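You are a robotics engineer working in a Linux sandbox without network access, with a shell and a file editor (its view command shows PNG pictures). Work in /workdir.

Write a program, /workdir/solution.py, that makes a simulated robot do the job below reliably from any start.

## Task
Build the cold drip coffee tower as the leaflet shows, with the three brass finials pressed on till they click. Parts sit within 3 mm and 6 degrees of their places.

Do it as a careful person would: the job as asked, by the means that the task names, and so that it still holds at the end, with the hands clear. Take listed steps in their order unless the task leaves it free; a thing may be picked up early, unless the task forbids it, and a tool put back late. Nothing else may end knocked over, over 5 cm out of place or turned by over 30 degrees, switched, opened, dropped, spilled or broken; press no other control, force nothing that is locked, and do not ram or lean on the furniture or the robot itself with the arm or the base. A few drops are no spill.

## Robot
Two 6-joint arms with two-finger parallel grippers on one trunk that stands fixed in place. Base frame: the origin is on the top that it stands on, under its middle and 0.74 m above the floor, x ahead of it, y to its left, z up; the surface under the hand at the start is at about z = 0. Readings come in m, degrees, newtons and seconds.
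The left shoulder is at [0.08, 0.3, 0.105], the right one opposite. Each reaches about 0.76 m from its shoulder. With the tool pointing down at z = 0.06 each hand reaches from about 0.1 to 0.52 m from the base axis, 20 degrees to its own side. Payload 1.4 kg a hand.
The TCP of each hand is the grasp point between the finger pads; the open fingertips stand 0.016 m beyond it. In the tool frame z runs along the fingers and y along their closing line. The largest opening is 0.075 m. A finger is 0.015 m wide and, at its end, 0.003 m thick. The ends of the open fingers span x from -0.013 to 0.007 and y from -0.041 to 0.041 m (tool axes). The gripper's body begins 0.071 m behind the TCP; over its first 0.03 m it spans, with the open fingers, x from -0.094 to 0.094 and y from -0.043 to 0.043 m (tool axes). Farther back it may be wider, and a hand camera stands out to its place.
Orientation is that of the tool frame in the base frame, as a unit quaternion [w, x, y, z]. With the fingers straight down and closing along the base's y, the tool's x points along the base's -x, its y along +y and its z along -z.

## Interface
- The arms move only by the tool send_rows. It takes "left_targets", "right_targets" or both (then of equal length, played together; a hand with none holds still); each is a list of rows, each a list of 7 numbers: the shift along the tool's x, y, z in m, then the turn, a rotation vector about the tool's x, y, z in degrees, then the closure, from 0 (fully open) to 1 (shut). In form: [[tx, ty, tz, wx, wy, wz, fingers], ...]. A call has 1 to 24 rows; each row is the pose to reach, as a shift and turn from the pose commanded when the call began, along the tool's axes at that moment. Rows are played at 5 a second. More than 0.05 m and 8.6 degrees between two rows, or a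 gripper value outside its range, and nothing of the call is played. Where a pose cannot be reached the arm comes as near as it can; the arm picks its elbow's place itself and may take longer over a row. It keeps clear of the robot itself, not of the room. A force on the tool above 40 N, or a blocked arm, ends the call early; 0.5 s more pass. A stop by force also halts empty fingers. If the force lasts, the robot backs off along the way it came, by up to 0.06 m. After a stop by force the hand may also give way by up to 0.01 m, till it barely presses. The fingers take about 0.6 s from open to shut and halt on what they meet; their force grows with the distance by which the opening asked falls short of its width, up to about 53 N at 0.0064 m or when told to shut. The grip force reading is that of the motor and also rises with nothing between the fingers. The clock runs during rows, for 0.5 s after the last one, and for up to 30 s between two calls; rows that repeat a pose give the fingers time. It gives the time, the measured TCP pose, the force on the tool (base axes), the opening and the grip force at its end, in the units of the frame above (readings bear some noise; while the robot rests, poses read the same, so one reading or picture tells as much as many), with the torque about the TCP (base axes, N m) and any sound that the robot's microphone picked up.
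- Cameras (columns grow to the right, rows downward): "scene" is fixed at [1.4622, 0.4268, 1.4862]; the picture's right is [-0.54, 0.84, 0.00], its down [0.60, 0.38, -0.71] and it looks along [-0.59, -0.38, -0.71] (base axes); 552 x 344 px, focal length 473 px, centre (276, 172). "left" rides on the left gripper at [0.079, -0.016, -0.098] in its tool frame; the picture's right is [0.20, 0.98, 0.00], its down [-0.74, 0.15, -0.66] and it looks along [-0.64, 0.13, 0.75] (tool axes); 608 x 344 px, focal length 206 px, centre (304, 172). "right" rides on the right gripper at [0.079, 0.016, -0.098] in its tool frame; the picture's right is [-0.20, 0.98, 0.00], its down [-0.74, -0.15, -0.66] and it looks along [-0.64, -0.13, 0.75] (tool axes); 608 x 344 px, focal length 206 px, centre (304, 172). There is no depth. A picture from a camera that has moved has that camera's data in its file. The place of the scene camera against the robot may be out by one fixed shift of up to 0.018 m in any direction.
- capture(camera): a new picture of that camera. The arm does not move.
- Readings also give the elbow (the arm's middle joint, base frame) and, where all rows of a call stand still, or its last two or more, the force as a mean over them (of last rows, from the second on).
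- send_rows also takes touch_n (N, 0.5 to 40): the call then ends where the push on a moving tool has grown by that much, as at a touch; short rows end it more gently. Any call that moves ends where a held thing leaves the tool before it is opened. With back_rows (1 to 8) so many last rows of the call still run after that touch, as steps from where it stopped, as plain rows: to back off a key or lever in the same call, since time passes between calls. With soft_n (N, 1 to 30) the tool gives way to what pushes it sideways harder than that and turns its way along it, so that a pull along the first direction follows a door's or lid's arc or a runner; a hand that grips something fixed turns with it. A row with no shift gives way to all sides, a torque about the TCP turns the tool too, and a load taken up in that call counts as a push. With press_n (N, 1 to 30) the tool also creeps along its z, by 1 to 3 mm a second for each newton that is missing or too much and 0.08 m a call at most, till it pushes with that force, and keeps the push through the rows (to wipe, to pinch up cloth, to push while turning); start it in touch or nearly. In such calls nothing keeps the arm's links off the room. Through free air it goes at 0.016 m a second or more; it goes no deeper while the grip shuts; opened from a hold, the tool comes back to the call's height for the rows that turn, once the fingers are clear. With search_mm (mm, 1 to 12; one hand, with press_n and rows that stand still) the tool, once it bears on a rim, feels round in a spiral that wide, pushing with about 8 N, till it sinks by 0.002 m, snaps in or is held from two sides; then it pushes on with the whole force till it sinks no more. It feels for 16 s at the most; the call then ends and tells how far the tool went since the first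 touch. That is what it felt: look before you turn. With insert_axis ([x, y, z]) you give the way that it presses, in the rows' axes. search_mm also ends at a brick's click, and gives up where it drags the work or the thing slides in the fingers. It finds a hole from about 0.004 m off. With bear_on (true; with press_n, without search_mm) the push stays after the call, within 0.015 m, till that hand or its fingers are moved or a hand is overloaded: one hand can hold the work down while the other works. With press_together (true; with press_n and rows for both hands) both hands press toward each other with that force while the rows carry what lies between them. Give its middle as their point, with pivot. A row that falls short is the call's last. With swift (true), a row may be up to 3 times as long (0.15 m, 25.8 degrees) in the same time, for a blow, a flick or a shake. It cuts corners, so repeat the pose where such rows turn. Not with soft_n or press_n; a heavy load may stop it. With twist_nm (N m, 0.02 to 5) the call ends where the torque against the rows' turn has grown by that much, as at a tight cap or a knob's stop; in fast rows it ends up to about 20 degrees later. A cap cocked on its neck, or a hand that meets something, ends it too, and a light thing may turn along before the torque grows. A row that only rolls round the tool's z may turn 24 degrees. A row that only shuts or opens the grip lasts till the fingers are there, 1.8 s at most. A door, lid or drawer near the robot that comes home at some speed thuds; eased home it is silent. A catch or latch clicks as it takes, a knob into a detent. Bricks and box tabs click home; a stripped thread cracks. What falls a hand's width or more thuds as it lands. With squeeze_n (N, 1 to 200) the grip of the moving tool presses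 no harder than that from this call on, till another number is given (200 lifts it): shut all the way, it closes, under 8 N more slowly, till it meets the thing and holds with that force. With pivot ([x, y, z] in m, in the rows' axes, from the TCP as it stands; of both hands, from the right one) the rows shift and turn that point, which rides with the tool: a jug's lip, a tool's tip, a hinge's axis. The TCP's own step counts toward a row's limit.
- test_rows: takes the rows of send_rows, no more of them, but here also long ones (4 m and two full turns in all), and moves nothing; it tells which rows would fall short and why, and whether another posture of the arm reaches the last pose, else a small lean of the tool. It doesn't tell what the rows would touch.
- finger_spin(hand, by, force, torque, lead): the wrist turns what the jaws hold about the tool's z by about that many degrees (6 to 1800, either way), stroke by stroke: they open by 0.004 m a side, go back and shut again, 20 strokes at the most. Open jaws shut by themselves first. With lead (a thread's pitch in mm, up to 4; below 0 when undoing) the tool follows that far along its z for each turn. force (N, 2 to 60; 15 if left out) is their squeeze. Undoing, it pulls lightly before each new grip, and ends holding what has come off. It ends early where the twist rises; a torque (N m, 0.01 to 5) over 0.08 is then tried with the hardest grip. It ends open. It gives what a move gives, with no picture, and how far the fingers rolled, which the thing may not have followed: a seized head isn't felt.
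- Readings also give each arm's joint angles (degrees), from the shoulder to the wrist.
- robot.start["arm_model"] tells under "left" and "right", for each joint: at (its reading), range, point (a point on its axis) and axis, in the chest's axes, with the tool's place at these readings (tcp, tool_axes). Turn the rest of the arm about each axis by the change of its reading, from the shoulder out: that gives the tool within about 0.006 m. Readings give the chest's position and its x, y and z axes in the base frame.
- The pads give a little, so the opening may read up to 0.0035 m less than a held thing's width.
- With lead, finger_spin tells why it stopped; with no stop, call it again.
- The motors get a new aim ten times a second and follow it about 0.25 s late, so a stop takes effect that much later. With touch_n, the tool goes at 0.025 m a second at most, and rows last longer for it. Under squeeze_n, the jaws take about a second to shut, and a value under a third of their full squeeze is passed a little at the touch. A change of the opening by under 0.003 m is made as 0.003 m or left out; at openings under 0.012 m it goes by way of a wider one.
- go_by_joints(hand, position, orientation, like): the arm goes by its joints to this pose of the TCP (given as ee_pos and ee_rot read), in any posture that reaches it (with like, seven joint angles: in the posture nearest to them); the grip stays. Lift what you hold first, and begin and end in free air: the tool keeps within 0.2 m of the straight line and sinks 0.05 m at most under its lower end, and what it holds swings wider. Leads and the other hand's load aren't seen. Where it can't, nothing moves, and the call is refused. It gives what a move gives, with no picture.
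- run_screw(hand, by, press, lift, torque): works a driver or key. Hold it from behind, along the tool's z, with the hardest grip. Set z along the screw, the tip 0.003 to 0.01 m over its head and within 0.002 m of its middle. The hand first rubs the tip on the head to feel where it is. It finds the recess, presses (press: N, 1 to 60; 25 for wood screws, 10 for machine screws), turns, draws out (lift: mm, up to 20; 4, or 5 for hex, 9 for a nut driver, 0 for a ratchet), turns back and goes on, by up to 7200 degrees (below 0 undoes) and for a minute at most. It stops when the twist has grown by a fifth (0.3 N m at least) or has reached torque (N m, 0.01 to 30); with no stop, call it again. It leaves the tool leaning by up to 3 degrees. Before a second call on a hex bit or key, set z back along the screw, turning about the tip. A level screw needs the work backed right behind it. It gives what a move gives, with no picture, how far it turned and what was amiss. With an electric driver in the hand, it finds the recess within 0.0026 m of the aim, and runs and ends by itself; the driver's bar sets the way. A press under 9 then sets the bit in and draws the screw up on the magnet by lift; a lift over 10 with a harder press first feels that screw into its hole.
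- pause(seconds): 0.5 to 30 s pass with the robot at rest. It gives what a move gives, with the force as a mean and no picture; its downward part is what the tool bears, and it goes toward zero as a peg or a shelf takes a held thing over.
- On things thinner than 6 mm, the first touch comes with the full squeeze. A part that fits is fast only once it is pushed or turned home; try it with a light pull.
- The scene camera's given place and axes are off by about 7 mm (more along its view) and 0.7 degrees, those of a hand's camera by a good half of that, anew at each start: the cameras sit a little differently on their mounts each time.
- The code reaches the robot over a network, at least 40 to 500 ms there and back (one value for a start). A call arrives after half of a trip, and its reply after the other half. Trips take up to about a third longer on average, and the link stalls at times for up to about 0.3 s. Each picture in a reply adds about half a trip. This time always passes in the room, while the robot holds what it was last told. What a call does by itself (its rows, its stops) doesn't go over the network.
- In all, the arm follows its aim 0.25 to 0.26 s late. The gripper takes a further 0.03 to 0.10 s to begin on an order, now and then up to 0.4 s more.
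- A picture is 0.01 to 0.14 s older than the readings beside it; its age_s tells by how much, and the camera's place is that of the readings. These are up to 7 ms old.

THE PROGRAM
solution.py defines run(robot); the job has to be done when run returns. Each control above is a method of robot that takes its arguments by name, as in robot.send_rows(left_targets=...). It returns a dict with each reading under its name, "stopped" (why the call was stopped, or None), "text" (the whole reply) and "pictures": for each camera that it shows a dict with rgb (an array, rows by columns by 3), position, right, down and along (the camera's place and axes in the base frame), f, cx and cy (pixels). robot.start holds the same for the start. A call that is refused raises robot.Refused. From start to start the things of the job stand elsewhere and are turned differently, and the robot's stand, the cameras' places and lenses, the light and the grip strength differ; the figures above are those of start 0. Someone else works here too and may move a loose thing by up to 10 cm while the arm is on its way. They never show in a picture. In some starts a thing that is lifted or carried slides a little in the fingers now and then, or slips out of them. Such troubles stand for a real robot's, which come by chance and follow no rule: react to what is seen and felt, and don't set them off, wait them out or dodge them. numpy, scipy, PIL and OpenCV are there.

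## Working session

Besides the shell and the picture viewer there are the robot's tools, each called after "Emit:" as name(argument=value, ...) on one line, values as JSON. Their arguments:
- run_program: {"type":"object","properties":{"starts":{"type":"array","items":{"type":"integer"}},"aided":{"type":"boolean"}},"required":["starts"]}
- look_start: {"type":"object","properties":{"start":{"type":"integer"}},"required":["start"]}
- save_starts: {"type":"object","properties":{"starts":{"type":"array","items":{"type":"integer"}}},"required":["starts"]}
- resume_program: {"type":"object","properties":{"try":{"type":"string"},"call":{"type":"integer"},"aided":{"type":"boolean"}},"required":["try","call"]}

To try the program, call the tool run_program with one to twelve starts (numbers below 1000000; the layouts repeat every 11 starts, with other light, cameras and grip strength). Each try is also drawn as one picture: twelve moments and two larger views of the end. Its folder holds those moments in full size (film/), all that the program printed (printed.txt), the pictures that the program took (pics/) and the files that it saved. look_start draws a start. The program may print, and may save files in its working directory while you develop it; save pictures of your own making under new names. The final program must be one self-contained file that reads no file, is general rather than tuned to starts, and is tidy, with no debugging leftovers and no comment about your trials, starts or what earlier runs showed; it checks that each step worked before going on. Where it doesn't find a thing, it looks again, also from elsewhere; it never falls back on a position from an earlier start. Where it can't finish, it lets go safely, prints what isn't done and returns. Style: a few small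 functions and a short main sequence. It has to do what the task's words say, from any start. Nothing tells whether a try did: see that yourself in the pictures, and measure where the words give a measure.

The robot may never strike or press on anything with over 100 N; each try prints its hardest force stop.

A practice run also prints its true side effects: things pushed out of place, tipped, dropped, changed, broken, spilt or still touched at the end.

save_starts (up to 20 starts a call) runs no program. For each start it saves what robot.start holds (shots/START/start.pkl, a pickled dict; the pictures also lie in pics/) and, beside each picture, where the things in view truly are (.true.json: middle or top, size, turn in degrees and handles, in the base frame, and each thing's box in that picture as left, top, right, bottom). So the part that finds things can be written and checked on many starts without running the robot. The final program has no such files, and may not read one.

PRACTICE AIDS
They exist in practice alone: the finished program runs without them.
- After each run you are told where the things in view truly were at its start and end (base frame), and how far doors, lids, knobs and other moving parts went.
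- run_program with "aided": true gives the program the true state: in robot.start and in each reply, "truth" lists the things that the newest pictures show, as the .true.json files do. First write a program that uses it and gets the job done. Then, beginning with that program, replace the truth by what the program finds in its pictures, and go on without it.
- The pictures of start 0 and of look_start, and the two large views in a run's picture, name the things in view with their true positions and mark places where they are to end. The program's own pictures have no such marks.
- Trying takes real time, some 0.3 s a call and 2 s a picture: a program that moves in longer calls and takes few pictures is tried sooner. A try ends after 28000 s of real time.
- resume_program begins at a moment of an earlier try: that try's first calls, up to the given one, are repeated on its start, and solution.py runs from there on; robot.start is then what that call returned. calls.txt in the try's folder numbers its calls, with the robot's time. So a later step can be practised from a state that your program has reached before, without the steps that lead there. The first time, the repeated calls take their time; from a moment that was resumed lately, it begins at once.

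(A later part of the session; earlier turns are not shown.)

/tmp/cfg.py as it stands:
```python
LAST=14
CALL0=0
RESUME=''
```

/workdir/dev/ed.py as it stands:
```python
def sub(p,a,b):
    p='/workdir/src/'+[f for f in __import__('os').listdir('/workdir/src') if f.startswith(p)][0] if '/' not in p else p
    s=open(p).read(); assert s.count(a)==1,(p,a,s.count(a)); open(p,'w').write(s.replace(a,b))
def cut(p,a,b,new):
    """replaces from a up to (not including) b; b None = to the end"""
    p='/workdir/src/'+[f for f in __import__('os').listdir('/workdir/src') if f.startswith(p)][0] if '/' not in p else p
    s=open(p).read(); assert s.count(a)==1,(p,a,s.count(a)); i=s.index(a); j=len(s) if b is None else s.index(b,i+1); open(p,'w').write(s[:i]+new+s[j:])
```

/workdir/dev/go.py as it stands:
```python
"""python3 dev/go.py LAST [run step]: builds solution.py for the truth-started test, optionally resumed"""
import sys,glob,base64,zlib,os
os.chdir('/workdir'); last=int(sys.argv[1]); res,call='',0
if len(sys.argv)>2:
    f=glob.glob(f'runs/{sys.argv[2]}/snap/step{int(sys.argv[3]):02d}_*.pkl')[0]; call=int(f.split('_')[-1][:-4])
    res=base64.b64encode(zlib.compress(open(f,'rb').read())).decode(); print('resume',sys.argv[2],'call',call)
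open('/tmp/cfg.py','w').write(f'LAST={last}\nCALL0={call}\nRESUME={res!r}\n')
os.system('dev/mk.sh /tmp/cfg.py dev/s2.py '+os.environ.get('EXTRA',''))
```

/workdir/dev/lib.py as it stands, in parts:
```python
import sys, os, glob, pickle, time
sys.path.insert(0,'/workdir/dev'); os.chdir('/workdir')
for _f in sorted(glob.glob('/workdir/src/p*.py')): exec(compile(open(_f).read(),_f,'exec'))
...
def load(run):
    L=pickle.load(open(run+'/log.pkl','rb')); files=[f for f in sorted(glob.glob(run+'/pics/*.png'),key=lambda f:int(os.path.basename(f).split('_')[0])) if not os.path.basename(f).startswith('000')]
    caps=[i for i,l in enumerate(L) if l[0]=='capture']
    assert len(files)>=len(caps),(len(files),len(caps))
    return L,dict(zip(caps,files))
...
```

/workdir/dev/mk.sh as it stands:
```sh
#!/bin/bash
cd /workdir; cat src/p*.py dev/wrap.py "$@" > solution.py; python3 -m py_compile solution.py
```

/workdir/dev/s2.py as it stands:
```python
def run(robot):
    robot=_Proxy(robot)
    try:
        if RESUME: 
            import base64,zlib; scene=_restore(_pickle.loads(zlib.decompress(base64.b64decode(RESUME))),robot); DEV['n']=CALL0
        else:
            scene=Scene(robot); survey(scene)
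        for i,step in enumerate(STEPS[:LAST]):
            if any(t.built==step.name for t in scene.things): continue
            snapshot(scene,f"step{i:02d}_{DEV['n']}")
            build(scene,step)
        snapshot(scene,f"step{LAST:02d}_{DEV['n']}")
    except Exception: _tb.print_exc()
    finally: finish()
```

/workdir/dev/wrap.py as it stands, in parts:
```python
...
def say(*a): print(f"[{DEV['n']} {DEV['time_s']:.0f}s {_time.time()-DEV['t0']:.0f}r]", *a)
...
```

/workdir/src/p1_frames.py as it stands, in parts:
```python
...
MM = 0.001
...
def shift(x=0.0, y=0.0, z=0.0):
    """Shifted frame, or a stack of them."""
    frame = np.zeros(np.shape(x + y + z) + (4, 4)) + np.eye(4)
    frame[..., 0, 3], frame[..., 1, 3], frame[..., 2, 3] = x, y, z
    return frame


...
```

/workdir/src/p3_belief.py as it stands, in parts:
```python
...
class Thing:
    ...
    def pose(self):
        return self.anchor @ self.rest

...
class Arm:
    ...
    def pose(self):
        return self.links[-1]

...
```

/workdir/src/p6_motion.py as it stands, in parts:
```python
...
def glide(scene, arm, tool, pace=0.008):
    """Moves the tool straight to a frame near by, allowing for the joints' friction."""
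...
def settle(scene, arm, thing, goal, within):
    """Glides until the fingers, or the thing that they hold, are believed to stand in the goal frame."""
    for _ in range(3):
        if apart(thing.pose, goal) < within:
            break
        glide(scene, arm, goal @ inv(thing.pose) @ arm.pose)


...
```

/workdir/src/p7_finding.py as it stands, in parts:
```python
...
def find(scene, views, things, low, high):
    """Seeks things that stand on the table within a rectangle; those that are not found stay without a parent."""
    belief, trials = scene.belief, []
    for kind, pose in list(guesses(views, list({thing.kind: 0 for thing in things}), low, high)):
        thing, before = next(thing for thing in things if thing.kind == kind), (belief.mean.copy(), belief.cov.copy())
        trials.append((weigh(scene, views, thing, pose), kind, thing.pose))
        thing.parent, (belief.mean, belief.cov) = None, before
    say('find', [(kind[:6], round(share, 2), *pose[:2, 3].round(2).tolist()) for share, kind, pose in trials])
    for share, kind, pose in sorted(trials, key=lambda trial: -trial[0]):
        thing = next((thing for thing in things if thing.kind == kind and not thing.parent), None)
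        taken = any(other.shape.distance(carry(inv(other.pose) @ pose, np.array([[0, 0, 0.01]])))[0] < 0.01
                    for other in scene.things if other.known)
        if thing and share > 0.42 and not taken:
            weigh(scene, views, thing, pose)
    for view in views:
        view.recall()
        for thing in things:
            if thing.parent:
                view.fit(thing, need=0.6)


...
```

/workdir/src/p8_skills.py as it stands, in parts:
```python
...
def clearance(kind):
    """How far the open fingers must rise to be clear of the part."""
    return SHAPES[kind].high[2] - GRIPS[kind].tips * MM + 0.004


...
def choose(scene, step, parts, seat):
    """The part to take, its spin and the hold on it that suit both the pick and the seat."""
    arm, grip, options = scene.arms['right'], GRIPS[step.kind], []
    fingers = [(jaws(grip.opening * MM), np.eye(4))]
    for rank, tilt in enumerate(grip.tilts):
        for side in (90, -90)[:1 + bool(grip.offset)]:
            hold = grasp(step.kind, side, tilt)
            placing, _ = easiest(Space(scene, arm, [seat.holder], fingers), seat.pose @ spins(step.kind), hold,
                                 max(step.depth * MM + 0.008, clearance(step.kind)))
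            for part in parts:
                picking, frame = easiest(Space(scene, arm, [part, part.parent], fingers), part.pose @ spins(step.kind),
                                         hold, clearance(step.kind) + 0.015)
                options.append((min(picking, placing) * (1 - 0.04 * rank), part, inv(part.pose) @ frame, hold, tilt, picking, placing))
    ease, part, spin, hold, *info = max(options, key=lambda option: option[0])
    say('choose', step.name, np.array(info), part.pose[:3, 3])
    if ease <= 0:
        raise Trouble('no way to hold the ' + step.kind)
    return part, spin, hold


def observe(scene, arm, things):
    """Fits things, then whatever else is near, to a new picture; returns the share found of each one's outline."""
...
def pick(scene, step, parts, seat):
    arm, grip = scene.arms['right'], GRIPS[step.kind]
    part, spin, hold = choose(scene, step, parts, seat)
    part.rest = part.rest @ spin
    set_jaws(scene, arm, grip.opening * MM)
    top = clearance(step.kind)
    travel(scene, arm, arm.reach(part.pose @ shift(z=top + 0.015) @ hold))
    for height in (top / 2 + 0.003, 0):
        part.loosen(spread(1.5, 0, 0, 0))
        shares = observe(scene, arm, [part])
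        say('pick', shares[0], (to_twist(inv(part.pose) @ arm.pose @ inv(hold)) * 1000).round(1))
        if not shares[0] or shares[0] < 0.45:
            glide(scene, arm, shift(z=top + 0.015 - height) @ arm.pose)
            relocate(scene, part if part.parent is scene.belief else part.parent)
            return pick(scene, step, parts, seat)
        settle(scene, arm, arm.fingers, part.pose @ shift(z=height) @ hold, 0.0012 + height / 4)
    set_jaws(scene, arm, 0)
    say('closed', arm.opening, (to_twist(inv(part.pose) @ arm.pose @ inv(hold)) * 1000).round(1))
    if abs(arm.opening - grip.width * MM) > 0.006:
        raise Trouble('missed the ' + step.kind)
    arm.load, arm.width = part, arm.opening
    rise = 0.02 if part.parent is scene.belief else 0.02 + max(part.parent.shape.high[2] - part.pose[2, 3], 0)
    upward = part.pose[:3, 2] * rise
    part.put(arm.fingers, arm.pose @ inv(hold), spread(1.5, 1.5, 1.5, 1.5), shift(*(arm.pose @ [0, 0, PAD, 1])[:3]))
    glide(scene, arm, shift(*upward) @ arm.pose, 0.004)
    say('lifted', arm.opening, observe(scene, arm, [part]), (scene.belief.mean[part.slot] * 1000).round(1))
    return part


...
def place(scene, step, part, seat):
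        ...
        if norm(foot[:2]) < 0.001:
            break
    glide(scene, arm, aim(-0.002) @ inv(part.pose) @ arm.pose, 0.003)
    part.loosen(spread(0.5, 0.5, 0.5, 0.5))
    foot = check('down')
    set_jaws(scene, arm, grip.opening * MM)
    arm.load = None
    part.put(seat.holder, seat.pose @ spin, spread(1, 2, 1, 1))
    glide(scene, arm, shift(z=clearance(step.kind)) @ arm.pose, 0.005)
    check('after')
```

Emit:
run_program(starts=[3], aided=true)

```text
start 3: the program ran to its end; ended at 193 s after 116 calls; force stops 0; side effects: none; picture: runs/016_start3/film.png
truly, at the start (base frame, m): tower base middle [0.24, -0.267, 0.012], turned 101.0 degrees; drip dish middle [0.398, -0.137, 0.008], turned 84.0 degrees; white funnel middle [0.183, -0.113, 0.012], turned 79.0 degrees; pale post middle [0.359, -0.615, 0.091], turned 86.0 degrees; dark post middle [0.356, -0.664, 0.091], turned 86.0 degrees; pale post middle [0.31, -0.611, 0.091], turned 86.0 degrees; dark post middle [0.306, -0.661, 0.091], turned 86.0 degrees; pale post middle [0.26, -0.607, 0.091], turned 86.0 degrees; dark post middle [0.256, -0.657, 0.091], turned 86.0 degrees; tower shelf middle [0.411, -0.471, 0.006], turned 96.0 degrees; tower shelf middle [0.217, -0.481, 0.006], turned 90.0 degrees; coffee cylinder middle [0.391, 0.05, 0.048], turned 94.0 degrees; red spreader middle [0.146, 0.017, 0.01], turned 101.0 degrees; water globe middle [0.4, 0.15, 0.049], turned 82.0 degrees; globe lid middle [0.144, 0.107, 0.009], turned 63.0 degrees; drip needle middle [0.208, -0.655, 0.065], turned 86.0 degrees
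truly, at the end (base frame, m): tower base middle [0.24, -0.267, 0.012], turned 101.0 degrees; drip dish middle [0.257, -0.265, 0.027], turned 50.0 degrees; small carafe middle [0.256, -0.263, 0.066], turned 63.0 degrees; white funnel middle [0.282, -0.633, 0.034], turned -32.0 degrees; pale post middle [0.36, -0.614, 0.091], turned 86.0 degrees; dark post middle [0.356, -0.664, 0.091], turned 86.0 degrees; pale post middle [0.31, -0.611, 0.091], turned 89.0 degrees; dark post middle [0.306, -0.661, 0.091], turned 86.0 degrees; pale post middle [0.253, -0.598, 0.091], turned 86.0 degrees; dark post middle [0.255, -0.656, 0.091], turned 87.0 degrees; tower shelf middle [0.411, -0.471, 0.006], turned 96.0 degrees; tower shelf middle [0.217, -0.481, 0.006], turned 90.0 degrees; coffee cylinder middle [0.391, 0.05, 0.048], turned 94.0 degrees; steel filter middle [0.298, 0.016, 0.031], turned 107.0 degrees; red spreader middle [0.146, 0.017, 0.01], turned 101.0 degrees; water globe middle [0.4, 0.15, 0.049], turned 82.0 degrees
2 -0.1]
[77 143s 112r] near [0.63 0.79 0.6  0.55] [ 0.2  0.4 18. ] 0.5 lag [-0.  -0.   0.  -0.5  0.   0.2]
[80 146s 114r] down [0.73 0.74 0.57 0.52] [-0.9  2.  -1.3] 0.4 lag [ 0.1 -0.4  0.4 -0.3  0.   0. ]
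[84 149s 116r] after [0.69 0.86 0.57 0.57] [-0.9  0.8 -3. ] 1.1 lag [ 0.1  0.1 -0.2  0.2  0.  -0.1]
[85 154s 117r] choose funnel [20.      1.1871  1.199 ] [ 0.1748 -0.1069  0.    ]
[88 158s 120r] pick 0.7727272727272727 [ 1.  -1.4 33.8 -3.9 -8.2 -2.1]
[90 160s 121r] pick 0.6056338028169014 [ 0.9 -0.5 11.6 -3.1 -8.6 -4.4]
[92 162s 122r] closed 0.0518 [ 0.  -0.1 -1.3  2.3  7.1  0.1]
[94 164s 123r] lifted 0.0518 [np.float64(0.6428571428571429)] [  0.4   0.2   0.8 -20.8  10.9  -0.8]
[98 172s 130r] hover [0.78 0.83 0.71 0.48] [-2.6  3.  23.1] 1.3 lag [-0.4  0.2 -0.2  0.  -0.4 -0.6]
[101 173s 132r] near [0.82 0.71 0.74 0.67] [-0.3  0.8 11.8] 0.3 lag [-0.1 -0.   0.2 -0.2 -0.2 -0.4]
[104 176s 134r] down [0.77 0.83 0.69 0.4 ] [ 0.1 -0.4  2.2] 1.3 lag [ 0.2  0.4  0.4 -0.3  0.1 -0. ]
[108 179s 137r] after [0.79 0.84 0.7  0.86] [-0.1 -1.6  1.1] 1.1 lag [-0.1 -0.1 -0.1  0.1 -0.2 -0.2]
[109 183s 138r] choose pale post 1 [40.      1.1193  1.097 ] [ 0.256  -0.6031  0.008 ]
[112 188s 143r] pick 0.7567567567567568 [ -6.2   7.6  74.9 -24.4 -25.1   7. ]
[115 192s 147r] pick 0.5714285714285714 [-6.2 17.8 41.4 45.5  1.8 12.8]
[116 193s 149r] STOPPED stopped in row 3 (right hand): the held thing left the tool; the commanded pose is now the measured one
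Traceback (most recent call last):
  File "solution.py", line 1303, in run
    build(scene,step)
    ~~~~~^^^^^^^^^^^^
  File "solution.py", line 1237, in build
    part = pick(scene, step, [thing for thing in scene.things if thing.kind == step.kind and not thing.built], seat)
  File "solution.py", line 1147, in pick
    settle(scene, arm, arm.fingers, part.pose @ shift(z=height) @ hold, 0.0012 + height / 4)
    ~~~~~~^^^^^^^^^^^^^^^^^^^^^^^^^^^^^^^^^^^^^^^^^^^^^^^^^^^^^^^^^^^^^^^^^^^^^^^^^^^^^^^^^^
  File "solution.py", line 889, in settle
    glide(scene, arm, goal @ inv(thing.pose) @ arm.pose)
    ~~~~~^^^^^^^^^^^^^^^^^^^^^^^^^^^^^^^^^^^^^^^^^^^^^^^
  File "solution.py", line 881, in glide
    return send(scene, arm, np.clip(commands, LIMITS[0] + 0.1, LIMITS[1] - 0.1))
  File "solution.py", line 853, in send
    raise (Slipped if arm.load and arm.opening < 0.5 * arm.width else Trouble)(reply['stopped'])
<run_path>.Trouble: stopped in row 3 (right hand): the held thing left the tool; the commanded pose is now the measured one
```

```bash
cd /workdir; cut -c1-330 runs/016_start3/printed.txt | head -50; python3 - <<'EOF'
import pickle,numpy as np
L=pickle.load(open('runs/016_start3/log.pkl','rb'))
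for i in range(102,117):
    n,kw,r=L[i]
    if n=='send_rows': print(i,list(kw),len(list(kw.values())[0]),np.round(list(kw.values())[0][-1],3),r['right_ee_pos'],r['right_opening'],r['right_grip_force'])
EOF
```

```text
[27 54s 33r] find [('base', np.float64(0.27), 0.19, -0.47), ('base', np.float64(0.69), 0.25, -0.27), ('base', np.float64(0.32), 0.23, -0.58), ('base', np.float64(0.31), 0.35, -0.47), ('shelf', np.float64(0.78), 0.21, -0.47), ('shelf', np.float64(0.81), 0.4, -0.45), ('shelf', np.float64(0.58), 0.25, -0.28), ('shelf', np.float64(0
[27 54s 50r] find [('rack', np.float64(0.72), 0.28, -0.66), ('rack', np.float64(0.34), 0.21, -0.65), ('rack', np.float64(0.38), 0.36, -0.67), ('rack', np.float64(0.04), -0.04, -0.5), ('leafle', np.float64(0.55), 0.02, -0.48), ('leafle', np.float64(0.07), -0.2, 0.25), ('leafle', np.float64(0.47), 0.05, -0.66), ('leafle', np.float
[27 54s 61r] find [('drip d', np.float64(0.76), 0.39, -0.13), ('drip d', np.float64(0.19), 0.18, -0.11), ('drip d', np.float64(0.18), 0.14, 0.11), ('drip d', np.float64(0.19), 0.3, 0.02), ('funnel', np.float64(0.66), 0.18, -0.11), ('funnel', np.float64(0.65), 0.29, 0.03), ('funnel', np.float64(0.79), 0.17, -0.12), ('funnel', np.
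[27 54s 68r] find [('carafe', np.float64(0.69), 0.29, -0.09), ('carafe', np.float64(0.39), 0.39, 0.06), ('carafe', np.float64(0.55), 0.4, 0.16), ('carafe', np.float64(0.4), 0.39, 0.16), ('coffee', np.float64(0.71), 0.39, 0.06), ('coffee', np.float64(0.46), 0.38, 0.15), ('coffee', np.float64(0.46), 0.28, -0.09), ('coffee', np.flo
[28 88s 77r] choose drip dish [10.      1.1951  1.177 ] [ 0.3903 -0.133   0.    ]
[31 94s 79r] pick 0.7078651685393258 [  4.8   3.4  30.2  14.    2.6 -10.4]
[33 95s 80r] pick 0.8111111111111111 [-0.6 -1.2  9.6 -3.1 -1.7 -5.1]
[36 98s 81r] closed 0.0022 [-0.6 -1.1 -0.7 -5.4  3.4  3.1]
[38 100s 83r] lifted 0.0022 [np.float64(0.8314606741573034)] [  0.4  -0.9   2.2 -14.2   7.8  -0.2]
[42 107s 88r] hover [0.77 0.82 0.64  nan] [-4.2 -4.6 21.8] 0.5 lag [ 0.2 -0.2 -0.1 -0.1 -0.3  0.3]
[46 110s 90r] near [0.68 0.8  0.61 0.1 ] [ 0.5 -1.  10. ] 0.2 lag [-0.2 -0.4 -0.3 -0.2 -0.3  0.1]
[51 113s 93r] near [0.67 0.84 0.58 0.  ] [-0.3 -0.8  8.1] 0.2 lag [-0.  -0.3 -0.1 -0.3 -0.4 -0.1]
[54 115s 95r] down [0.65 0.77 0.58 0.1 ] [-0.3  0.3  1.2] 0.3 lag [ 0.  -0.1  0.8 -1.  -0.5  0.2]
[58 118s 97r] after [0.69 0.83 0.61 0.2 ] [-0.8  0.7  1.1] 1.6 lag [-0.3 -0.4  0.   0.2  0.2 -0.2]
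[59 122s 98r] choose carafe [20.      1.1926  1.1981] [ 0.2884 -0.0866  0.    ]
[62 127s 100r] pick 0.7111111111111111 [ 2.7  0.5 30.3  0.2 -6.8 -7.4]
[64 128s 101r] pick 0.6857142857142857 [-0.6  0.2 10.2 -6.6 -2.5  2.7]
[68 133s 103r] closed 0.0446 [ 1.3  1.1  1.3  3.   1.1 -4.1]
[70 134s 104r] lifted 0.0446 [np.float64(0.6842105263157895)] [ 0.4  0.2 -0.7 -4.9 -7.7  6. ]
[74 142s 110r] hover [0.62 0.79 0.61 0.68] [-3.   1.  29.5] 1.3 lag [-0.2 -0.1  0.  -0.2 -0.2 -0.1]
[77 143s 112r] near [0.63 0.79 0.6  0.55] [ 0.2  0.4 18. ] 0.5 lag [-0.  -0.   0.  -0.5  0.   0.2]
[80 146s 114r] down [0.73 0.74 0.57 0.52] [-0.9  2.  -1.3] 0.4 lag [ 0.1 -0.4  0.4 -0.3  0.   0. ]
[84 149s 116r] after [0.69 0.86 0.57 0.57] [-0.9  0.8 -3. ] 1.1 lag [ 0.1  0.1 -0.2  0.2  0.  -0.1]
[85 154s 117r] choose funnel [20.      1.1871  1.199 ] [ 0.1748 -0.1069  0.    ]
[88 158s 120r] pick 0.7727272727272727 [ 1.  -1.4 33.8 -3.9 -8.2 -2.1]
[90 160s 121r] pick 0.6056338028169014 [ 0.9 -0.5 11.6 -3.1 -8.6 -4.4]
[92 162s 122r] closed 0.0518 [ 0.  -0.1 -1.3  2.3  7.1  0.1]
[94 164s 123r] lifted 0.0518 [np.float64(0.6428571428571429)] [  0.4   0.2   0.8 -20.8  10.9  -0.8]
[98 172s 130r] hover [0.78 0.83 0.71 0.48] [-2.6  3.  23.1] 1.3 lag [-0.4  0.2 -0.2  0.  -0.4 -0.6]
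[101 173s 132r] near [0.82 0.71 0.74 0.67] [-0.3  0.8 11.8] 0.3 lag [-0.1 -0.   0.2 -0.2 -0.2 -0.4]
[104 176s 134r] down [0.77 0.83 0.69 0.4 ] [ 0.1 -0.4  2.2] 1.3 lag [ 0.2  0.4  0.4 -0.3  0.1 -0. ]
[108 179s 137r] after [0.79 0.84 0.7  0.86] [-0.1 -1.6  1.1] 1.1 lag [-0.1 -0.1 -0.1  0.1 -0.2 -0.2]
[109 183s 138r] choose pale post 1 [40.      1.1193  1.097 ] [ 0.256  -0.6031  0.008 ]
[112 188s 143r] pick 0.7567567567567568 [ -6.2   7.6  74.9 -24.4 -25.1   7. ]
[115 192s 147r] pick 0.5714285714285714 [-6.2 17.8 41.4 45.5  1.8 12.8]
[116 193s 149r] STOPPED stopped in row 3 (right hand): the held thing left the tool; the commanded pose is now the measured one
Traceback (most recent call last):
  File "solution.py", line 1303, in run
    build(scene,step)
    ~~~~~^^^^^^^^^^^^
  File "solution.py", line 1237, in build
    part = pick(scene, step, [thing for thing in scene.things if thing.kind == step.kind and not thing.built], seat)
  File "solution.py", line 1147, in pick
    settle(scene, arm, arm.fingers, part.pose @ shift(z=height) @ hold, 0.0012 + height / 4)
    ~~~~~~^^^^^^^^^^^^^^^^^^^^^^^^^^^^^^^^^^^^^^^^^^^^^^^^^^^^^^^^^^^^^^^^^^^^^^^^^^^^^^^^^^
  File "solution.py", line 889, in settle
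    glide(scene, arm, goal @ inv(thing.pose) @ arm.pose)
    ~~~~~^^^^^^^^^^^^^^^^^^^^^^^^^^^^^^^^^^^^^^^^^^^^^^^
  File "solution.py", line 881, in glide
    return send(scene, arm, np.clip(commands, LIMITS[0] + 0.1, LIMITS[1] - 0.1))
102 ['right_targets'] 5 [ 0.005 -0.     0.012  0.493 -0.119  0.101  1.   ] [0.2561, -0.2678, 0.1232] 0.0518 60.0
105 ['right_targets'] 2 [ 0. -0.  0. -0. -0.  0.  0.] [0.2561, -0.2677, 0.1224] 0.0747 0.1
106 ['right_targets'] 4 [-0.005  0.    -0.018 -0.019  0.249  0.009  0.   ] [0.2563, -0.2674, 0.1381] 0.0747 0.0
109 ['left_targets'] 18 [  0.085  -0.096  -0.413 -46.676 -49.875  40.965   0.   ] [0.2561, -0.2674, 0.1382] 0.0747 0.0
110 ['right_targets'] 2 [ 0.     0.     0.     0.    -0.     0.     0.493] [0.2559, -0.2675, 0.1382] 0.0508 60.4
111 ['right_targets'] 16 [ 4.6000e-02 -3.2300e-01 -7.9000e-02  2.8035e+01 -1.9173e+01  5.3632e+01
  4.9300e-01] [0.2702, -0.5975, 0.2032] 0.0508 60.0
113 ['right_targets'] 6 [ 0.035 -0.006  0.029 -0.837 -1.755  1.089  0.493] [0.2639, -0.6004, 0.1646] 0.0508 59.9
114 ['right_targets'] 2 [ 1.200e-02  1.000e-03 -1.000e-03 -1.600e-01  2.437e+00  5.700e-01
  4.930e-01] [0.2619, -0.5985, 0.163] 0.0508 59.8
116 ['right_targets'] 6 [ 0.033 -0.004  0.025  0.337  2.319  0.337  0.493] [0.2494, -0.5878, 0.1359] 0.0378 0.2
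```

```bash
cd /workdir; cat > /tmp/e.py <<'EOF'
import sys; sys.path.insert(0,'/workdir/dev')
from ed import *
sub('p8',"""    glide(scene, arm, shift(z=clearance(step.kind)) @ arm.pose, 0.005)
""","""    settle(scene, arm, arm.fingers, shift(z=clearance(step.kind) + 0.015) @ arm.pose, 0.004)
""")
sub('p8',"max(step.depth * MM + 0.008, clearance(step.kind)))","max(step.depth * MM, clearance(step.kind)) + 0.015)")
sub('p7',"[(kind[:6], round(share, 2), *pose[:2, 3].round(2).tolist()) for share, kind, pose in trials]","' '.join(f'{kind[:4]}:{share:.2f}@{pose[0,3]:.2f},{pose[1,3]:.2f}' for share, kind, pose in trials if share > 0.35)")
sub('p8',"say('pick', shares[0],","say('pick', round(shares[0] or 0, 2),")
sub('p8',"arm.opening, observe(scene, arm, [part]),","arm.opening, np.array(observe(scene, arm, [part]), float).round(2),")
EOF
python3 /tmp/e.py; python3 dev/go.py 14
```

```text
(no output)
```

Emit:
run_program(starts=[3,4,5], aided=true)

```text
start 3: the program ran to its end; ended at 499 s after 331 calls; force stops 0; side effects: none; picture: runs/017_start3/film.png
truly, at the start (base frame, m): tower base middle [0.24, -0.267, 0.012], turned 101.0 degrees; drip dish middle [0.398, -0.137, 0.008], turned 84.0 degrees; white funnel middle [0.183, -0.113, 0.012], turned 79.0 degrees; pale post middle [0.359, -0.615, 0.091], turned 86.0 degrees; dark post middle [0.356, -0.664, 0.091], turned 86.0 degrees; pale post middle [0.31, -0.611, 0.091], turned 86.0 degrees; dark post middle [0.306, -0.661, 0.091], turned 86.0 degrees; pale post middle [0.26, -0.607, 0.091], turned 86.0 degrees; dark post middle [0.256, -0.657, 0.091], turned 86.0 degrees; tower shelf middle [0.411, -0.471, 0.006], turned 96.0 degrees; tower shelf middle [0.217, -0.481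, 0.006], turned 90.0 degrees; coffee cylinder middle [0.391, 0.05, 0.048], turned 94.0 degrees; red spreader middle [0.146, 0.017, 0.01], turned 101.0 degrees; water globe middle [0.4, 0.15, 0.049], turned 82.0 degrees; globe lid middle [0.144, 0.107, 0.009], turned 63.0 degrees; drip needle middle [0.208, -0.655, 0.065], turned 86.0 degrees
truly, at the end (base frame, m): tower base middle [0.24, -0.267, 0.012], turned 101.0 degrees; drip dish middle [0.257, -0.264, 0.027], turned 51.0 degrees; small carafe middle [0.254, -0.264, 0.066], turned 63.0 degrees; white funnel middle [0.254, -0.265, 0.114], turned 46.0 degrees; pale post middle [0.415, -0.391, 0.009], turned -165.0 degrees; dark post middle [0.356, -0.664, 0.091], turned 86.0 degrees; pale post middle [0.194, -0.283, 0.093], turned 177.0 degrees; dark post middle [0.306, -0.661, 0.091], turned 86.0 degrees; pale post middle [0.283, -0.205, 0.093], turned 177.0 degrees; dark post middle [0.452, -0.43, 0.009], turned 17.0 degrees; tower shelf middle [0.248, -0.277, 0.15], turned 100.0 degrees; tower shelf middle [0.217, -0.481, 0.006], turned 90.0 degrees; coffee cylinder middle [0.349, -0.552, 0.035], turned -6.0 degrees; steel filter middle [0.288, -0.3, 0.155], turned 34.0 degrees; red spreader middle [0.25, -0.257, 0.17], turned 11.0 degrees; water globe middle [0.4, 0.15, 0.049], turned 82.0 degrees
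[-0.1  0.1 -0.3 -0.2 -0.3  0. ]
[268 408s 391r] near [0.   0.98 0.17 0.61] [-0.2  0.7 75.6] 0.2 lag [ 0.2  0.1 -0.3 -0.3  0.2  0.1]
[272 415s 397r] down [0.23 0.98 0.34 0.89] [ 0.1 -0.1 -1.3] 0.7 lag [ 0.3 -0.3  0.2 -0.5  0.3  0.2]
[276 418s 400r] after [0.13 0.15 0.12 0.15] [ 0. -0.  0.] 0.0 lag [-0.   0.3 -0.5  0.3  0.   0.1]
[277 423s 402r] choose spreader [45.      1.1566  1.1238] [0.142  0.0198 0.    ]
[280 429s 405r] pick 0.8 [  0.3  -3.4  28.1 -10.2  -3.6  -1.8]
[282 430s 406r] pick 0.82 [-1.1 -0.2 12.1  0.9 -4.7  2.8]
[284 433s 407r] closed 0.0567 [ 0.1  0.4 -0.   4.5  3.7  0.5]
[286 435s 409r] lifted 0.0567 [0.85] [ -0.1  -0.4  -0.  -24.3   3.    2.9]
[291 446s 420r] hover [0.05 0.79 0.35 0.59] [ 0.8  1.6 17.6] 1.3 lag [ 0.1 -0.1 -0.2 -0.1  0.   0.2]
[295 448s 423r] near [0.15 0.8  0.21 0.55] [0.5 0.1 8.9] 0.2 lag [-0.   0.2 -0.2 -0.3  0.   0. ]
[298 450s 426r] down [0.19 0.82 0.21 0.56] [-0.  -0.5 -0.7] 0.4 lag [ 0.   0.1 -0.1 -0.3 -0.1 -0.1]
[302 454s 429r] after [0.09 0.   0.27 0.02] [0. 0. 0.] 0.0 lag [-0.   0.3 -0.4  0.4  0.2  0.3]
[304 461s 432r] choose dark post 1 [50.      1.0194  0.6812] [ 0.2523 -0.6502  0.0231]
[307 466s 435r] pick 0.84 [-0.8 -2.2 73.2 13.3  8.5 -8. ]
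[309 468s 436r] pick 0.84 [ 0.6 -0.7 28.  -4.   2.2 -0.7]
[311 471s 438r] closed 0.0167 [-0.6 -0.4  0.4 -1.7 -1.6  0.1]
[313 473s 440r] lifted 0.0167 [0.62] [-0.5 -0.5  1.5 -9.9 -0.7  0.5]
[318 484s 450r] hover [ nan 0.55 0.29 0.86] [-8.1  0.7 27.5] 1.5 lag [-0.  -0.3  0.1 -0.5 -0.2  0.2]
[323 487s 454r] near [ nan 0.51 0.24 0.81] [ 0.  -0.1 17.5] 0.5 lag [-0.2 -0.2 -0.1 -0.2 -0.2 -0.1]
[326 490s 458r] down [0.25 0.47 0.15 0.89] [2.5 1.8 4. ] 1.0 lag [ 0.2  0.   0.7 -0.4  0.4  0.1]
[328 494s 462r] TEXT heard: thud, thud, thud
[330 494s 463r] after [ nan 0.   0.23 0.12] [-0.  0.  0.] 0.0 lag [ 0.3  0.4 -0.5  0.3  0.3  0.3]
[331 499s 465r] choose dark post 2 [50.      1.1424 -0.3621] [ 0.3023 -0.6544  0.0229]
Traceback (most recent call last):
  File "solution.py", line 1303, in run
    build(scene,step)
    ~~~~~^^^^^^^^^^^^
  File "solution.py", line 1237, in build
    part = pick(scene, step, [thing for thing in scene.things if thing.kind == step.kind and not thing.built], seat)
  File "solution.py", line 1134, in pick
    part, spin, hold = choose(scene, step, parts, seat)
                       ~~~~~~^^^^^^^^^^^^^^^^^^^^^^^^^^
  File "solution.py", line 1117, in choose
    raise Trouble('no way to hold the ' + step.kind)
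<run_path>.Trouble: no way to hold the dark post

start 4: the program ran to its end; ended at 108 s after 40 calls; force stops 0; side effects: tower dish is still touched; picture: runs/017_start4/film.png
truly, at the start (base frame, m): tower base middle [0.253, -0.288, 0.012], turned 87.0 degrees; drip dish middle [0.451, -0.189, 0.008], turned 92.0 degrees; small carafe middle [0.277, -0.106, 0.044], turned 70.0 degrees; white funnel middle [0.159, -0.109, 0.012], turned 74.0 degrees; pale post middle [0.243, -0.641, 0.091], turned 96.0 degrees; dark post middle [0.248, -0.691, 0.091], turned 96.0 degrees; pale post middle [0.193, -0.646, 0.091], turned 96.0 degrees; dark post middle [0.198, -0.696, 0.091], turned 96.0 degrees; pale post middle [0.144, -0.651, 0.091], turned 96.0 degrees; dark post middle [0.148, -0.701, 0.091], turned 96.0 degrees; tower shelf middle [0.397, -0.514, 0.006], turned 84.0 degrees; tower shelf middle [0.19, -0.507, 0.006], turned 91.0 degrees; coffee cylinder middle [0.443, -0.058, 0.048], turned 75.0 degrees; steel filter middle [0.297, 0.019, 0.031], turned 65.0 degrees; red spreader middle [0.191, 0.018, 0.01], turned 71.0 degrees; water globe middle [0.408, 0.143, 0.049], turned 69.0 degrees
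truly, at the end (base frame, m): tower base middle [0.253, -0.288, 0.012], turned 87.0 degrees; drip dish middle [0.274, -0.291, 0.049], turned 105.0 degrees; small carafe middle [0.277, -0.106, 0.044], turned 70.0 degrees; white funnel middle [0.159, -0.109, 0.012], turned 74.0 degrees; pale post middle [0.243, -0.641, 0.091], turned 96.0 degrees; dark post middle [0.248, -0.691, 0.091], turned 96.0 degrees; pale post middle [0.193, -0.646, 0.091], turned 96.0 degrees; dark post middle [0.198, -0.696, 0.091], turned 96.0 degrees; pale post middle [0.144, -0.651, 0.091], turned 96.0 degrees; dark post middle [0.148, -0.701, 0.091], turned 96.0 degrees; tower shelf middle [0.397, -0.514, 0.006], turned 84.0 degrees; tower shelf middle [0.19, -0.507, 0.006], turned 91.0 degrees; coffee cylinder middle [0.443, -0.058, 0.048], turned 75.0 degrees; steel filter middle [0.297, 0.019, 0.031], turned 65.0 degrees; red spreader middle [0.191, 0.018, 0.01], turned 71.0 degrees; water globe middle [0.408, 0.143, 0.049], turned 69.0 degrees
[27 56s 50r] find base:0.49@0.20,-0.53 base:0.79@0.26,-0.29 base:0.36@0.40,-0.51 shel:0.94@0.20,-0.51 shel:0.95@0.41,-0.52 shel:0.55@0.26,-0.29
[27 56s 83r] find rack:0.77@0.17,-0.71 leaf:0.53@0.03,-0.55
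[27 56s 101r] find drip:0.89@0.44,-0.19 funn:0.75@0.15,-0.11 funn:0.62@0.29,0.02 filt:0.87@0.29,0.02 filt:0.40@0.24,0.14 spre:0.83@0.19,0.02 lid:0.87@0.25,0.14 lid:0.60@0.15,-0.11
[27 56s 113r] find cara:0.71@0.27,-0.11 cara:0.49@0.40,0.14 cara:0.35@0.44,-0.07 coff:0.55@0.39,0.14 coff:0.38@0.26,-0.10 coff:0.72@0.43,-0.06 glob:0.78@0.39,0.14 glob:0.43@0.27,-0.10 glob:0.39@0.43,-0.06
[28 90s 123r] choose drip dish [10.      1.1941  1.1567] [ 0.4392 -0.1893  0.    ]
[31 95s 126r] pick 0.79 [ 2.8 -1.3 34.4 17.6  1.2 -7.7]
[33 97s 128r] pick 0.82 [ 0.3 -0.8  9.8  1.   6.7  0.8]
[37 102s 130r] closed 0.0029 [ 0.6  0.7  0.1  1.8  0.3 -2. ]
[39 103s 132r] lifted 0.0029 [0.88] [ -0.3  -1.2  -0.3 -16.5  -4.1   1. ]
Traceback (most recent call last):
  File "solution.py", line 1303, in run
    build(scene,step)
    ~~~~~^^^^^^^^^^^^
  File "solution.py", line 1238, in build
    place(scene, step, part, seat)
    ~~~~~^^^^^^^^^^^^^^^^^^^^^^^^^
  File "solution.py", line 1177, in place
    travel(scene, watcher, viewpoint(scene, watcher, mouth, 0.18, 25, mouth - arm.camera.pose[:3, 3]))
                           ~~~~~~~~~^^^^^^^^^^^^^^^^^^^^^^^^^^^^^^^^^^^^^^^^^^^^^^^^^^^^^^^^^^^^^^^^^
  File "solution.py", line 826, in viewpoint
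    raise Trouble('no place to look from')
<run_path>.Trouble: no place to look from

start 5: the program ran to its end; ended at 176 s after 70 calls; force stops 0; side effects: tower carafe is still touched; picture: runs/017_start5/film.png
truly, at the start (base frame, m): tower base middle [0.231, -0.28, 0.012], turned 100.0 degrees; drip dish middle [0.335, -0.112, 0.008], turned 84.0 degrees; small carafe middle [0.196, -0.09, 0.044], turned 98.0 degrees; pale post middle [0.164, -0.597, 0.091], turned 92.0 degrees; dark post middle [0.166, -0.647, 0.091], turned 92.0 degrees; pale post middle [0.114, -0.599, 0.091], turned 92.0 degrees; dark post middle [0.116, -0.649, 0.091], turned 92.0 degrees; pale post middle [0.064, -0.6, 0.091], turned 92.0 degrees; dark post middle [0.066, -0.65, 0.091], turned 92.0 degrees; tower shelf middle [0.299, -0.496, 0.006], turned 87.0 degrees; tower shelf middle [0.108, -0.475, 0.006], turned 90.0 degrees; coffee cylinder middle [0.314, -0.013, 0.048], turned 93.0 degrees; steel filter middle [0.21, 0.017, 0.031], turned 78.0 degrees; red spreader middle [0.1, -0.004, 0.01], turned 118.0 degrees; water globe middle [0.325, 0.098, 0.049], turned 62.0 degrees; globe lid middle [0.105, 0.079, 0.009], turned 90.0 degrees
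truly, at the end (base frame, m): tower base middle [0.231, -0.28, 0.012], turned 100.0 degrees; drip dish middle [0.248, -0.277, 0.027], turned 91.0 degrees; small carafe middle [0.246, -0.278, 0.096], turned 18.0 degrees; pale post middle [0.164, -0.597, 0.091], turned 92.0 degrees; dark post middle [0.166, -0.647, 0.091], turned 92.0 degrees; pale post middle [0.114, -0.599, 0.091], turned 92.0 degrees; dark post middle [0.116, -0.649, 0.091], turned 92.0 degrees; pale post middle [0.064, -0.6, 0.091], turned 92.0 degrees; dark post middle [0.066, -0.65, 0.091], turned 92.0 degrees; tower shelf middle [0.299, -0.496, 0.006], turned 87.0 degrees; tower shelf middle [0.108, -0.475, 0.006], turned 90.0 degrees; coffee cylinder middle [0.314, -0.013, 0.048], turned 93.0 degrees; steel filter middle [0.21, 0.017, 0.031], turned 78.0 degrees; water globe middle [0.325, 0.098, 0.049], turned 62.0 degrees; globe lid middle [0.105, 0.079, 0.009], turned 90.0 degrees; drip needle middle [0.018, -0.653, 0.065], turned 92.0 degrees
1.7 -6.1]
[39 126s 137r] TEXT left hand out of reach, approached as far as the arm can: row 22 (row 22: the arm would meet the robot's body; short by 0.03 m and 4.0 degrees)
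[40 127s 138r] TEXT left hand out of reach, approached as far as the arm can: row 1 (row 1: the arm would meet the robot's body; short by 0.035 m and 6.0 degrees)
[42 127s 140r] hover [0.59 0.85  nan  nan] [ 2.  -3.9 19.8] 1.6 lag [-0.   0.3 -0.3  0.4 -0.   0. ]
[45 130s 143r] near [0.64 0.87  nan  nan] [ 0.9 -0.8  9.8] 0.1 lag [-0.1  0.1  0.1 -0.1 -0.3 -0. ]
[48 133s 146r] near [0.63 0.86  nan  nan] [ 0.6 -0.1  9.1] 0.2 lag [-0.3 -0.3  0.3 -0.2 -0.4 -0.1]
[51 136s 150r] down [0.63 0.87  nan  nan] [ 0.4 -0.2  2.6] 0.3 lag [-0.3  0.2  1.1 -1.2 -0.3 -0.5]
[56 142s 154r] after [0.67 0.95  nan  nan] [0.1 0.4 1.8] 0.9 lag [ 0.1 -0.1 -0.1 -0.1 -0.1 -0.2]
[58 151s 157r] choose carafe [20.      1.1988  1.1589] [ 0.191  -0.0895  0.    ]
[61 157s 160r] pick 0.71 [-0.4  0.5 31.1 -3.2  4.2 -8.8]
[63 160s 162r] pick 0.72 [ 0.1  2.1 11.4  5.2  2.   9.8]
[66 164s 164r] closed 0.0451 [-0.5 -0.1 -0.3 -1.8 -0.5 -2.6]
[68 166s 167r] lifted 0.0451 [0.75] [  0.    0.9  -0.4   6.7 -10.5  -2.1]
[70 176s 174r] STOPPED stopped in row 14 (right hand): the arm was blocked (forearm on the other arm); the commanded pose is now the measured one
[70 176s 174r] TEXT left hand out of reach, approached as far as the arm can: row 13 (row 13: the arm would meet the other arm; short by 0.032 m and 5.0 degrees)
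Traceback (most recent call last):
  File "solution.py", line 1303, in run
    build(scene,step)
    ~~~~~^^^^^^^^^^^^
  File "solution.py", line 1238, in build
    place(scene, step, part, seat)
    ~~~~~^^^^^^^^^^^^^^^^^^^^^^^^^
  File "solution.py", line 1177, in place
    travel(scene, watcher, viewpoint(scene, watcher, mouth, 0.18, 25, mouth - arm.camera.pose[:3, 3]))
    ~~~~~~^^^^^^^^^^^^^^^^^^^^^^^^^^^^^^^^^^^^^^^^^^^^^^^^^^^^^^^^^^^^^^^^^^^^^^^^^^^^^^^^^^^^^^^^^^^^
  File "solution.py", line 868, in travel
    send(scene, arm, [arm.reading_for(fine[row]) + lag * (1 - row / len(fine)) for row in [*rows, len(fine) - 1]])
    ~~~~^^^^^^^^^^^^^^^^^^^^^^^^^^^^^^^^^^^^^^^^^^^^^^^^^^^^^^^^^^^^^^^^^^^^^^^^^^^^^^^^^^^^^^^^^^^^^^^^^^^^^^^^^^
  File "solution.py", line 853, in send
    raise (Slipped if arm.load and arm.opening < 0.5 * arm.width else Trouble)(reply['stopped'])
<run_path>.Trouble: stopped in row 14 (right hand): the arm was blocked (forearm on the other arm); the commanded pose is now the measured one
```

```bash
cd /workdir; grep -n "" runs/017_start3/printed.txt | cut -c1-200 | sed -n '28,105p'
```

```text
28:[95 178s 186r] closed 0.0518 [-0.3  0.6  0.1  4.6 -1.2 -0.4]
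29:[97 180s 188r] lifted 0.0518 [0.66] [ -0.    0.6  -0.1 -13.3  29.   -1.2]
30:[101 188s 196r] hover [0.74 0.8  0.85 0.71] [-2.7  3.5 23.4] 1.3 lag [-0.   0.1 -0.1  0.1  0.2 -0.2]
31:[104 189s 199r] near [0.73 0.56 0.77 0.58] [ 0.9  0.2 12.4] 0.4 lag [ 0.   0.1  0.2 -0.3 -0.1 -0.1]
32:[107 191s 202r] down [0.79 0.62 0.82 0.77] [0.5 0.1 1.2] 0.7 lag [-0.1  0.2  0.6 -0.6 -0.2  0.3]
33:[111 195s 205r] after [0.84 0.72 0.72 0.61] [ 0.1 -0.6  0.5] 1.5 lag [-0.2  0.2 -0.3  0.2 -0.2 -0.1]
34:[112 199s 207r] choose pale post 1 [40.      1.1176  1.1032] [ 0.2606 -0.608   0.008 ]
35:[115 205s 210r] pick 0.97 [ -2.6   4.7  71.1 -20.1  23.7  -1.1]
36:[117 207s 212r] pick 0.92 [ 0.6 -0.4 29.4 -4.4  0.9 -1.2]
37:[120 211s 214r] closed 0.0164 [ 1.6 -1.3 -0.2  1.3 -3.  -2.8]
38:[122 213s 218r] lifted 0.0164 [0.56] [ 0.3  0.   1.1  1.2  7.6 -0.2]
39:[126 222s 228r] hover [ nan 0.79 0.53 0.75] [-4.6  0.7 26.1] 0.6 lag [ 0.2  0.1 -0.3 -0.2 -0.1  0.2]
40:[131 226s 232r] near [ nan 0.77 0.51 0.77] [ 0.  -0.4 18.2] 0.2 lag [-0.3 -0.1  0.1 -0.3 -0.4 -0.1]
41:[134 228s 235r] down [0.27 0.76 0.47 0.91] [ 0.3  0.2 -0.7] 0.4 lag [-0.   0.1 -0.2 -0.4 -0.  -0. ]
42:[138 232s 239r] after [ nan 1.   0.48 0.82] [ 0.4  0.4 -2.7] 0.1 lag [-0.1  0.2 -0.4  0.2  0.1 -0.1]
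43:[139 237s 240r] choose pale post 2 [30.      1.1043  0.1629] [ 0.3079 -0.6087  0.0072]
44:[142 242s 244r] pick 0.88 [-2.8  2.7 71.2  1.8  5.2  6.4]
45:[144 244s 245r] pick 0.78 [  1.5   3.1  30.5 -11.2   3.8   8. ]
46:[146 247s 247r] closed 0.0164 [ 0.6  1.2  0.4  5.1  2.5 -3.6]
47:[148 250s 251r] lifted 0.0164 [0.57] [  1.6   0.4  -0.1 -33.5  26.4  -0.8]
48:[152 260s 263r] hover [0.65 0.64 0.5  0.41] [-3.   0.6 29.5] 0.9 lag [-0.1  0.4 -0.2  0.2 -0.3 -0.2]
49:[155 262s 265r] near [0.61 0.64 0.46 0.51] [ 1.8 -0.1 18.2] 0.4 lag [ 0.4 -0.2  0.  -0.3  0.3  0.6]
50:[158 264s 268r] near [0.6  0.68 0.48 0.4 ] [-0.9 -0.2 17.5] 0.1 lag [-0.1 -0.1 -0.  -0.1 -0.   0.2]
51:[161 266s 272r] down [0.62 0.61 0.5  0.55] [-0.6  0.1 -0.8] 0.2 lag [ 0.1 -0.2  0.  -0.1  0.   0.2]
52:[165 270s 276r] after [0.76 0.94 0.46 0.67] [ 1.2  1.2 -2.6] 1.0 lag [-0.3  0.3 -0.5  0.4  0.1 -0.2]
53:[166 275s 278r] choose pale post 3 [40.      1.147   1.0956] [ 0.3608 -0.6117  0.0058]
54:[169 282s 281r] pick 0.96 [-6.8 -1.4 71.1  6.3  4.4  8.3]
55:[171 284s 282r] pick 0.93 [ 0.7  1.  29.1 -0.6  0.3  1.4]
56:[175 288s 285r] closed 0.0167 [0.9 0.4 1.7 1.8 0.1 3.5]
57:[177 290s 287r] lifted 0.0167 [0.7] [-0.4  0.4  0.   8.9  2.1  0.1]
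58:[181 300s 296r] hover [ nan 0.68 0.51 0.77] [ 3.2 -1.5 28.2] 0.4 lag [ 0.4 -0.1 -0.   0.2  0.3  0. ]
59:[184 302s 298r] near [ nan 0.61 0.51 0.82] [-0.  -0.5 18.6] 0.1 lag [ 0.3 -0.3  0.  -0.2  0.1  0.2]
60:[187 304s 302r] down [ nan 0.69 0.51 0.82] [ 0.3 -0.2 11.1] 0.5 lag [-0.   1.   1.5 -1.3 -0.9  0.5]
61:[191 308s 305r] after [ nan 0.12 0.52 0.02] [ 0. -0.  0.] 0.0 lag [ 0.1  0.3 -0.3  0.1  0.  -0. ]
62:[192 314s 308r] choose lower shelf [30.      1.1928  1.1091] [ 0.4214 -0.4636  0.    ]
63:[195 319s 310r] pick 0.7 [ 2.   3.  33.7 -0.2 -5.5  3.1]
64:[197 320s 311r] pick 0.64 [-1.4  0.1 12.1 -5.2 -6.3 -5. ]
65:[200 324s 313r] closed 0.0353 [-0.8 -1.2 -0.4 -3.5  2.2 -0.7]
66:[202 326s 315r] lifted 0.0353 [0.77] [ 1.3 -1.3 -0.9  2.2 -6.   1.5]
67:[206 335s 324r] hover [ nan 0.8   nan 0.65] [-1.8  0.7 39.1] 0.8 lag [ 0.2 -0.  -0.3 -0.3  0.3  0.5]
68:[209 337s 326r] near [ nan 0.79  nan 0.55] [ 0.2 -0.7 30.8] 0.5 lag [-0.  -0.3 -0.1 -0.7 -0.2  0.2]
69:[212 340s 331r] down [ nan 0.77  nan 0.74] [-0.5 -0.3 -2.9] 0.2 lag [-0.1 -0.1 -0.3 -0.5 -0.1  0.1]
70:[216 343s 335r] after [ nan 0.15  nan 0.13] [0. 0. 0.] 0.0 lag [-0.   0.1 -0.2  0.  -0.1 -0. ]
71:[217 349s 337r] choose coffee cylinder [45.      1.1931  1.1243] [0.3861 0.0526 0.    ]
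72:[220 354s 340r] pick 0.68 [  1.1  -8.8  41.9 -13.3  -1.9  -8. ]
73:[222 356s 342r] pick 0.66 [-1.2 -1.2 18.6  0.  -3.6 10.9]
74:[225 360s 344r] closed 0.0549 [-0.6  1.3 -0.6  4.9 -0.1 -4.1]
75:[227 361s 346r] lifted 0.0549 [0.68] [  0.2   1.5   0.5 -15.7 -13.4   3.9]
76:[231 370s 354r] hover [0.14 0.66 0.24 0.65] [-5.7  5.8 23.2] 1.3 lag [-0.2 -0.1 -0.  -0.9 -0.3 -0. ]
77:[236 373s 358r] near [0.11 0.74 0.2  0.63] [-1.1 -1.8 14.2] 0.3 lag [-0.1 -0.  -0.5 -0.7 -0.2 -0.2]
78:[241 376s 362r] near [0.09 0.74 0.11 0.67] [-0.7 -0.4 14.1] 0.2 lag [-0.3 -0.  -0.3 -0.7 -0.2  0.1]
79:[244 378s 366r] down [0.17 0.77 0.15 0.88] [ 2.7 -7.6  7.1] 2.5 lag [-0.5  0.   0.5 -0.1 -0.6 -0.4]
80:[246 382s 369r] TEXT heard: thud
81:[248 382s 370r] after [0.12 0.08 0.21 0.14] [-0.  0.  0.] 0.0 lag [-0.1  0.4 -0.5  0.3 -0.3 -0.1]
82:[249 386s 373r] choose filter [44.      1.1884  0.5964] [0.2928 0.0188 0.    ]
83:[252 391s 376r] pick 0.83 [ 1.1 -6.1 31.6 -4.7 -1.1  3. ]
84:[254 393s 377r] pick 0.86 [-0.7  0.1 11.1 -4.5 -1.7  2.5]
85:[256 395s 378r] closed 0.0112 [-0.2  1.5  0.2  7.6  0.6  0.3]
86:[258 397s 380r] lifted 0.0112 [0.93] [ 2.   0.8 -0.6 -7.9  7.6  1.3]
87:[262 406s 387r] hover [0.05 0.97 0.12 0.49] [ 4.6  1.1 85.6] 1.1 lag [-0.  -0.  -0.1  0.1 -0.2  0. ]
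88:[265 407s 389r] near [0.08 0.98 0.16 0.67] [-1.7 -0.1 75. ] 0.6 lag [-0.1  0.1 -0.3 -0.2 -0.3  0. ]
89:[268 408s 391r] near [0.   0.98 0.17 0.61] [-0.2  0.7 75.6] 0.2 lag [ 0.2  0.1 -0.3 -0.3  0.2  0.1]
90:[272 415s 397r] down [0.23 0.98 0.34 0.89] [ 0.1 -0.1 -1.3] 0.7 lag [ 0.3 -0.3  0.2 -0.5  0.3  0.2]
91:[276 418s 400r] after [0.13 0.15 0.12 0.15] [ 0. -0.  0.] 0.0 lag [-0.   0.3 -0.5  0.3  0.   0.1]
92:[277 423s 402r] choose spreader [45.      1.1566  1.1238] [0.142  0.0198 0.    ]
93:[280 429s 405r] pick 0.8 [  0.3  -3.4  28.1 -10.2  -3.6  -1.8]
94:[282 430s 406r] pick 0.82 [-1.1 -0.2 12.1  0.9 -4.7  2.8]
95:[284 433s 407r] closed 0.0567 [ 0.1  0.4 -0.   4.5  3.7  0.5]
96:[286 435s 409r] lifted 0.0567 [0.85] [ -0.1  -0.4  -0.  -24.3   3.    2.9]
97:[291 446s 420r] hover [0.05 0.79 0.35 0.59] [ 0.8  1.6 17.6] 1.3 lag [ 0.1 -0.1 -0.2 -0.1  0.   0.2]
98:[295 448s 423r] near [0.15 0.8  0.21 0.55] [0.5 0.1 8.9] 0.2 lag [-0.   0.2 -0.2 -0.3  0.   0. ]
99:[298 450s 426r] down [0.19 0.82 0.21 0.56] [-0.  -0.5 -0.7] 0.4 lag [ 0.   0.1 -0.1 -0.3 -0.1 -0.1]
100:[302 454s 429r] after [0.09 0.   0.27 0.02] [0. 0. 0.] 0.0 lag [-0.   0.3 -0.4  0.4  0.2  0.3]
101:[304 461s 432r] choose dark post 1 [50.      1.0194  0.6812] [ 0.2523 -0.6502  0.0231]
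102:[307 466s 435r] pick 0.84 [-0.8 -2.2 73.2 13.3  8.5 -8. ]
103:[309 468s 436r] pick 0.84 [ 0.6 -0.7 28.  -4.   2.2 -0.7]
104:[311 471s 438r] closed 0.0167 [-0.6 -0.4  0.4 -1.7 -1.6  0.1]
105:[313 473s 440r] lifted 0.0167 [0.62] [-0.5 -0.5  1.5 -9.9 -0.7  0.5]
```

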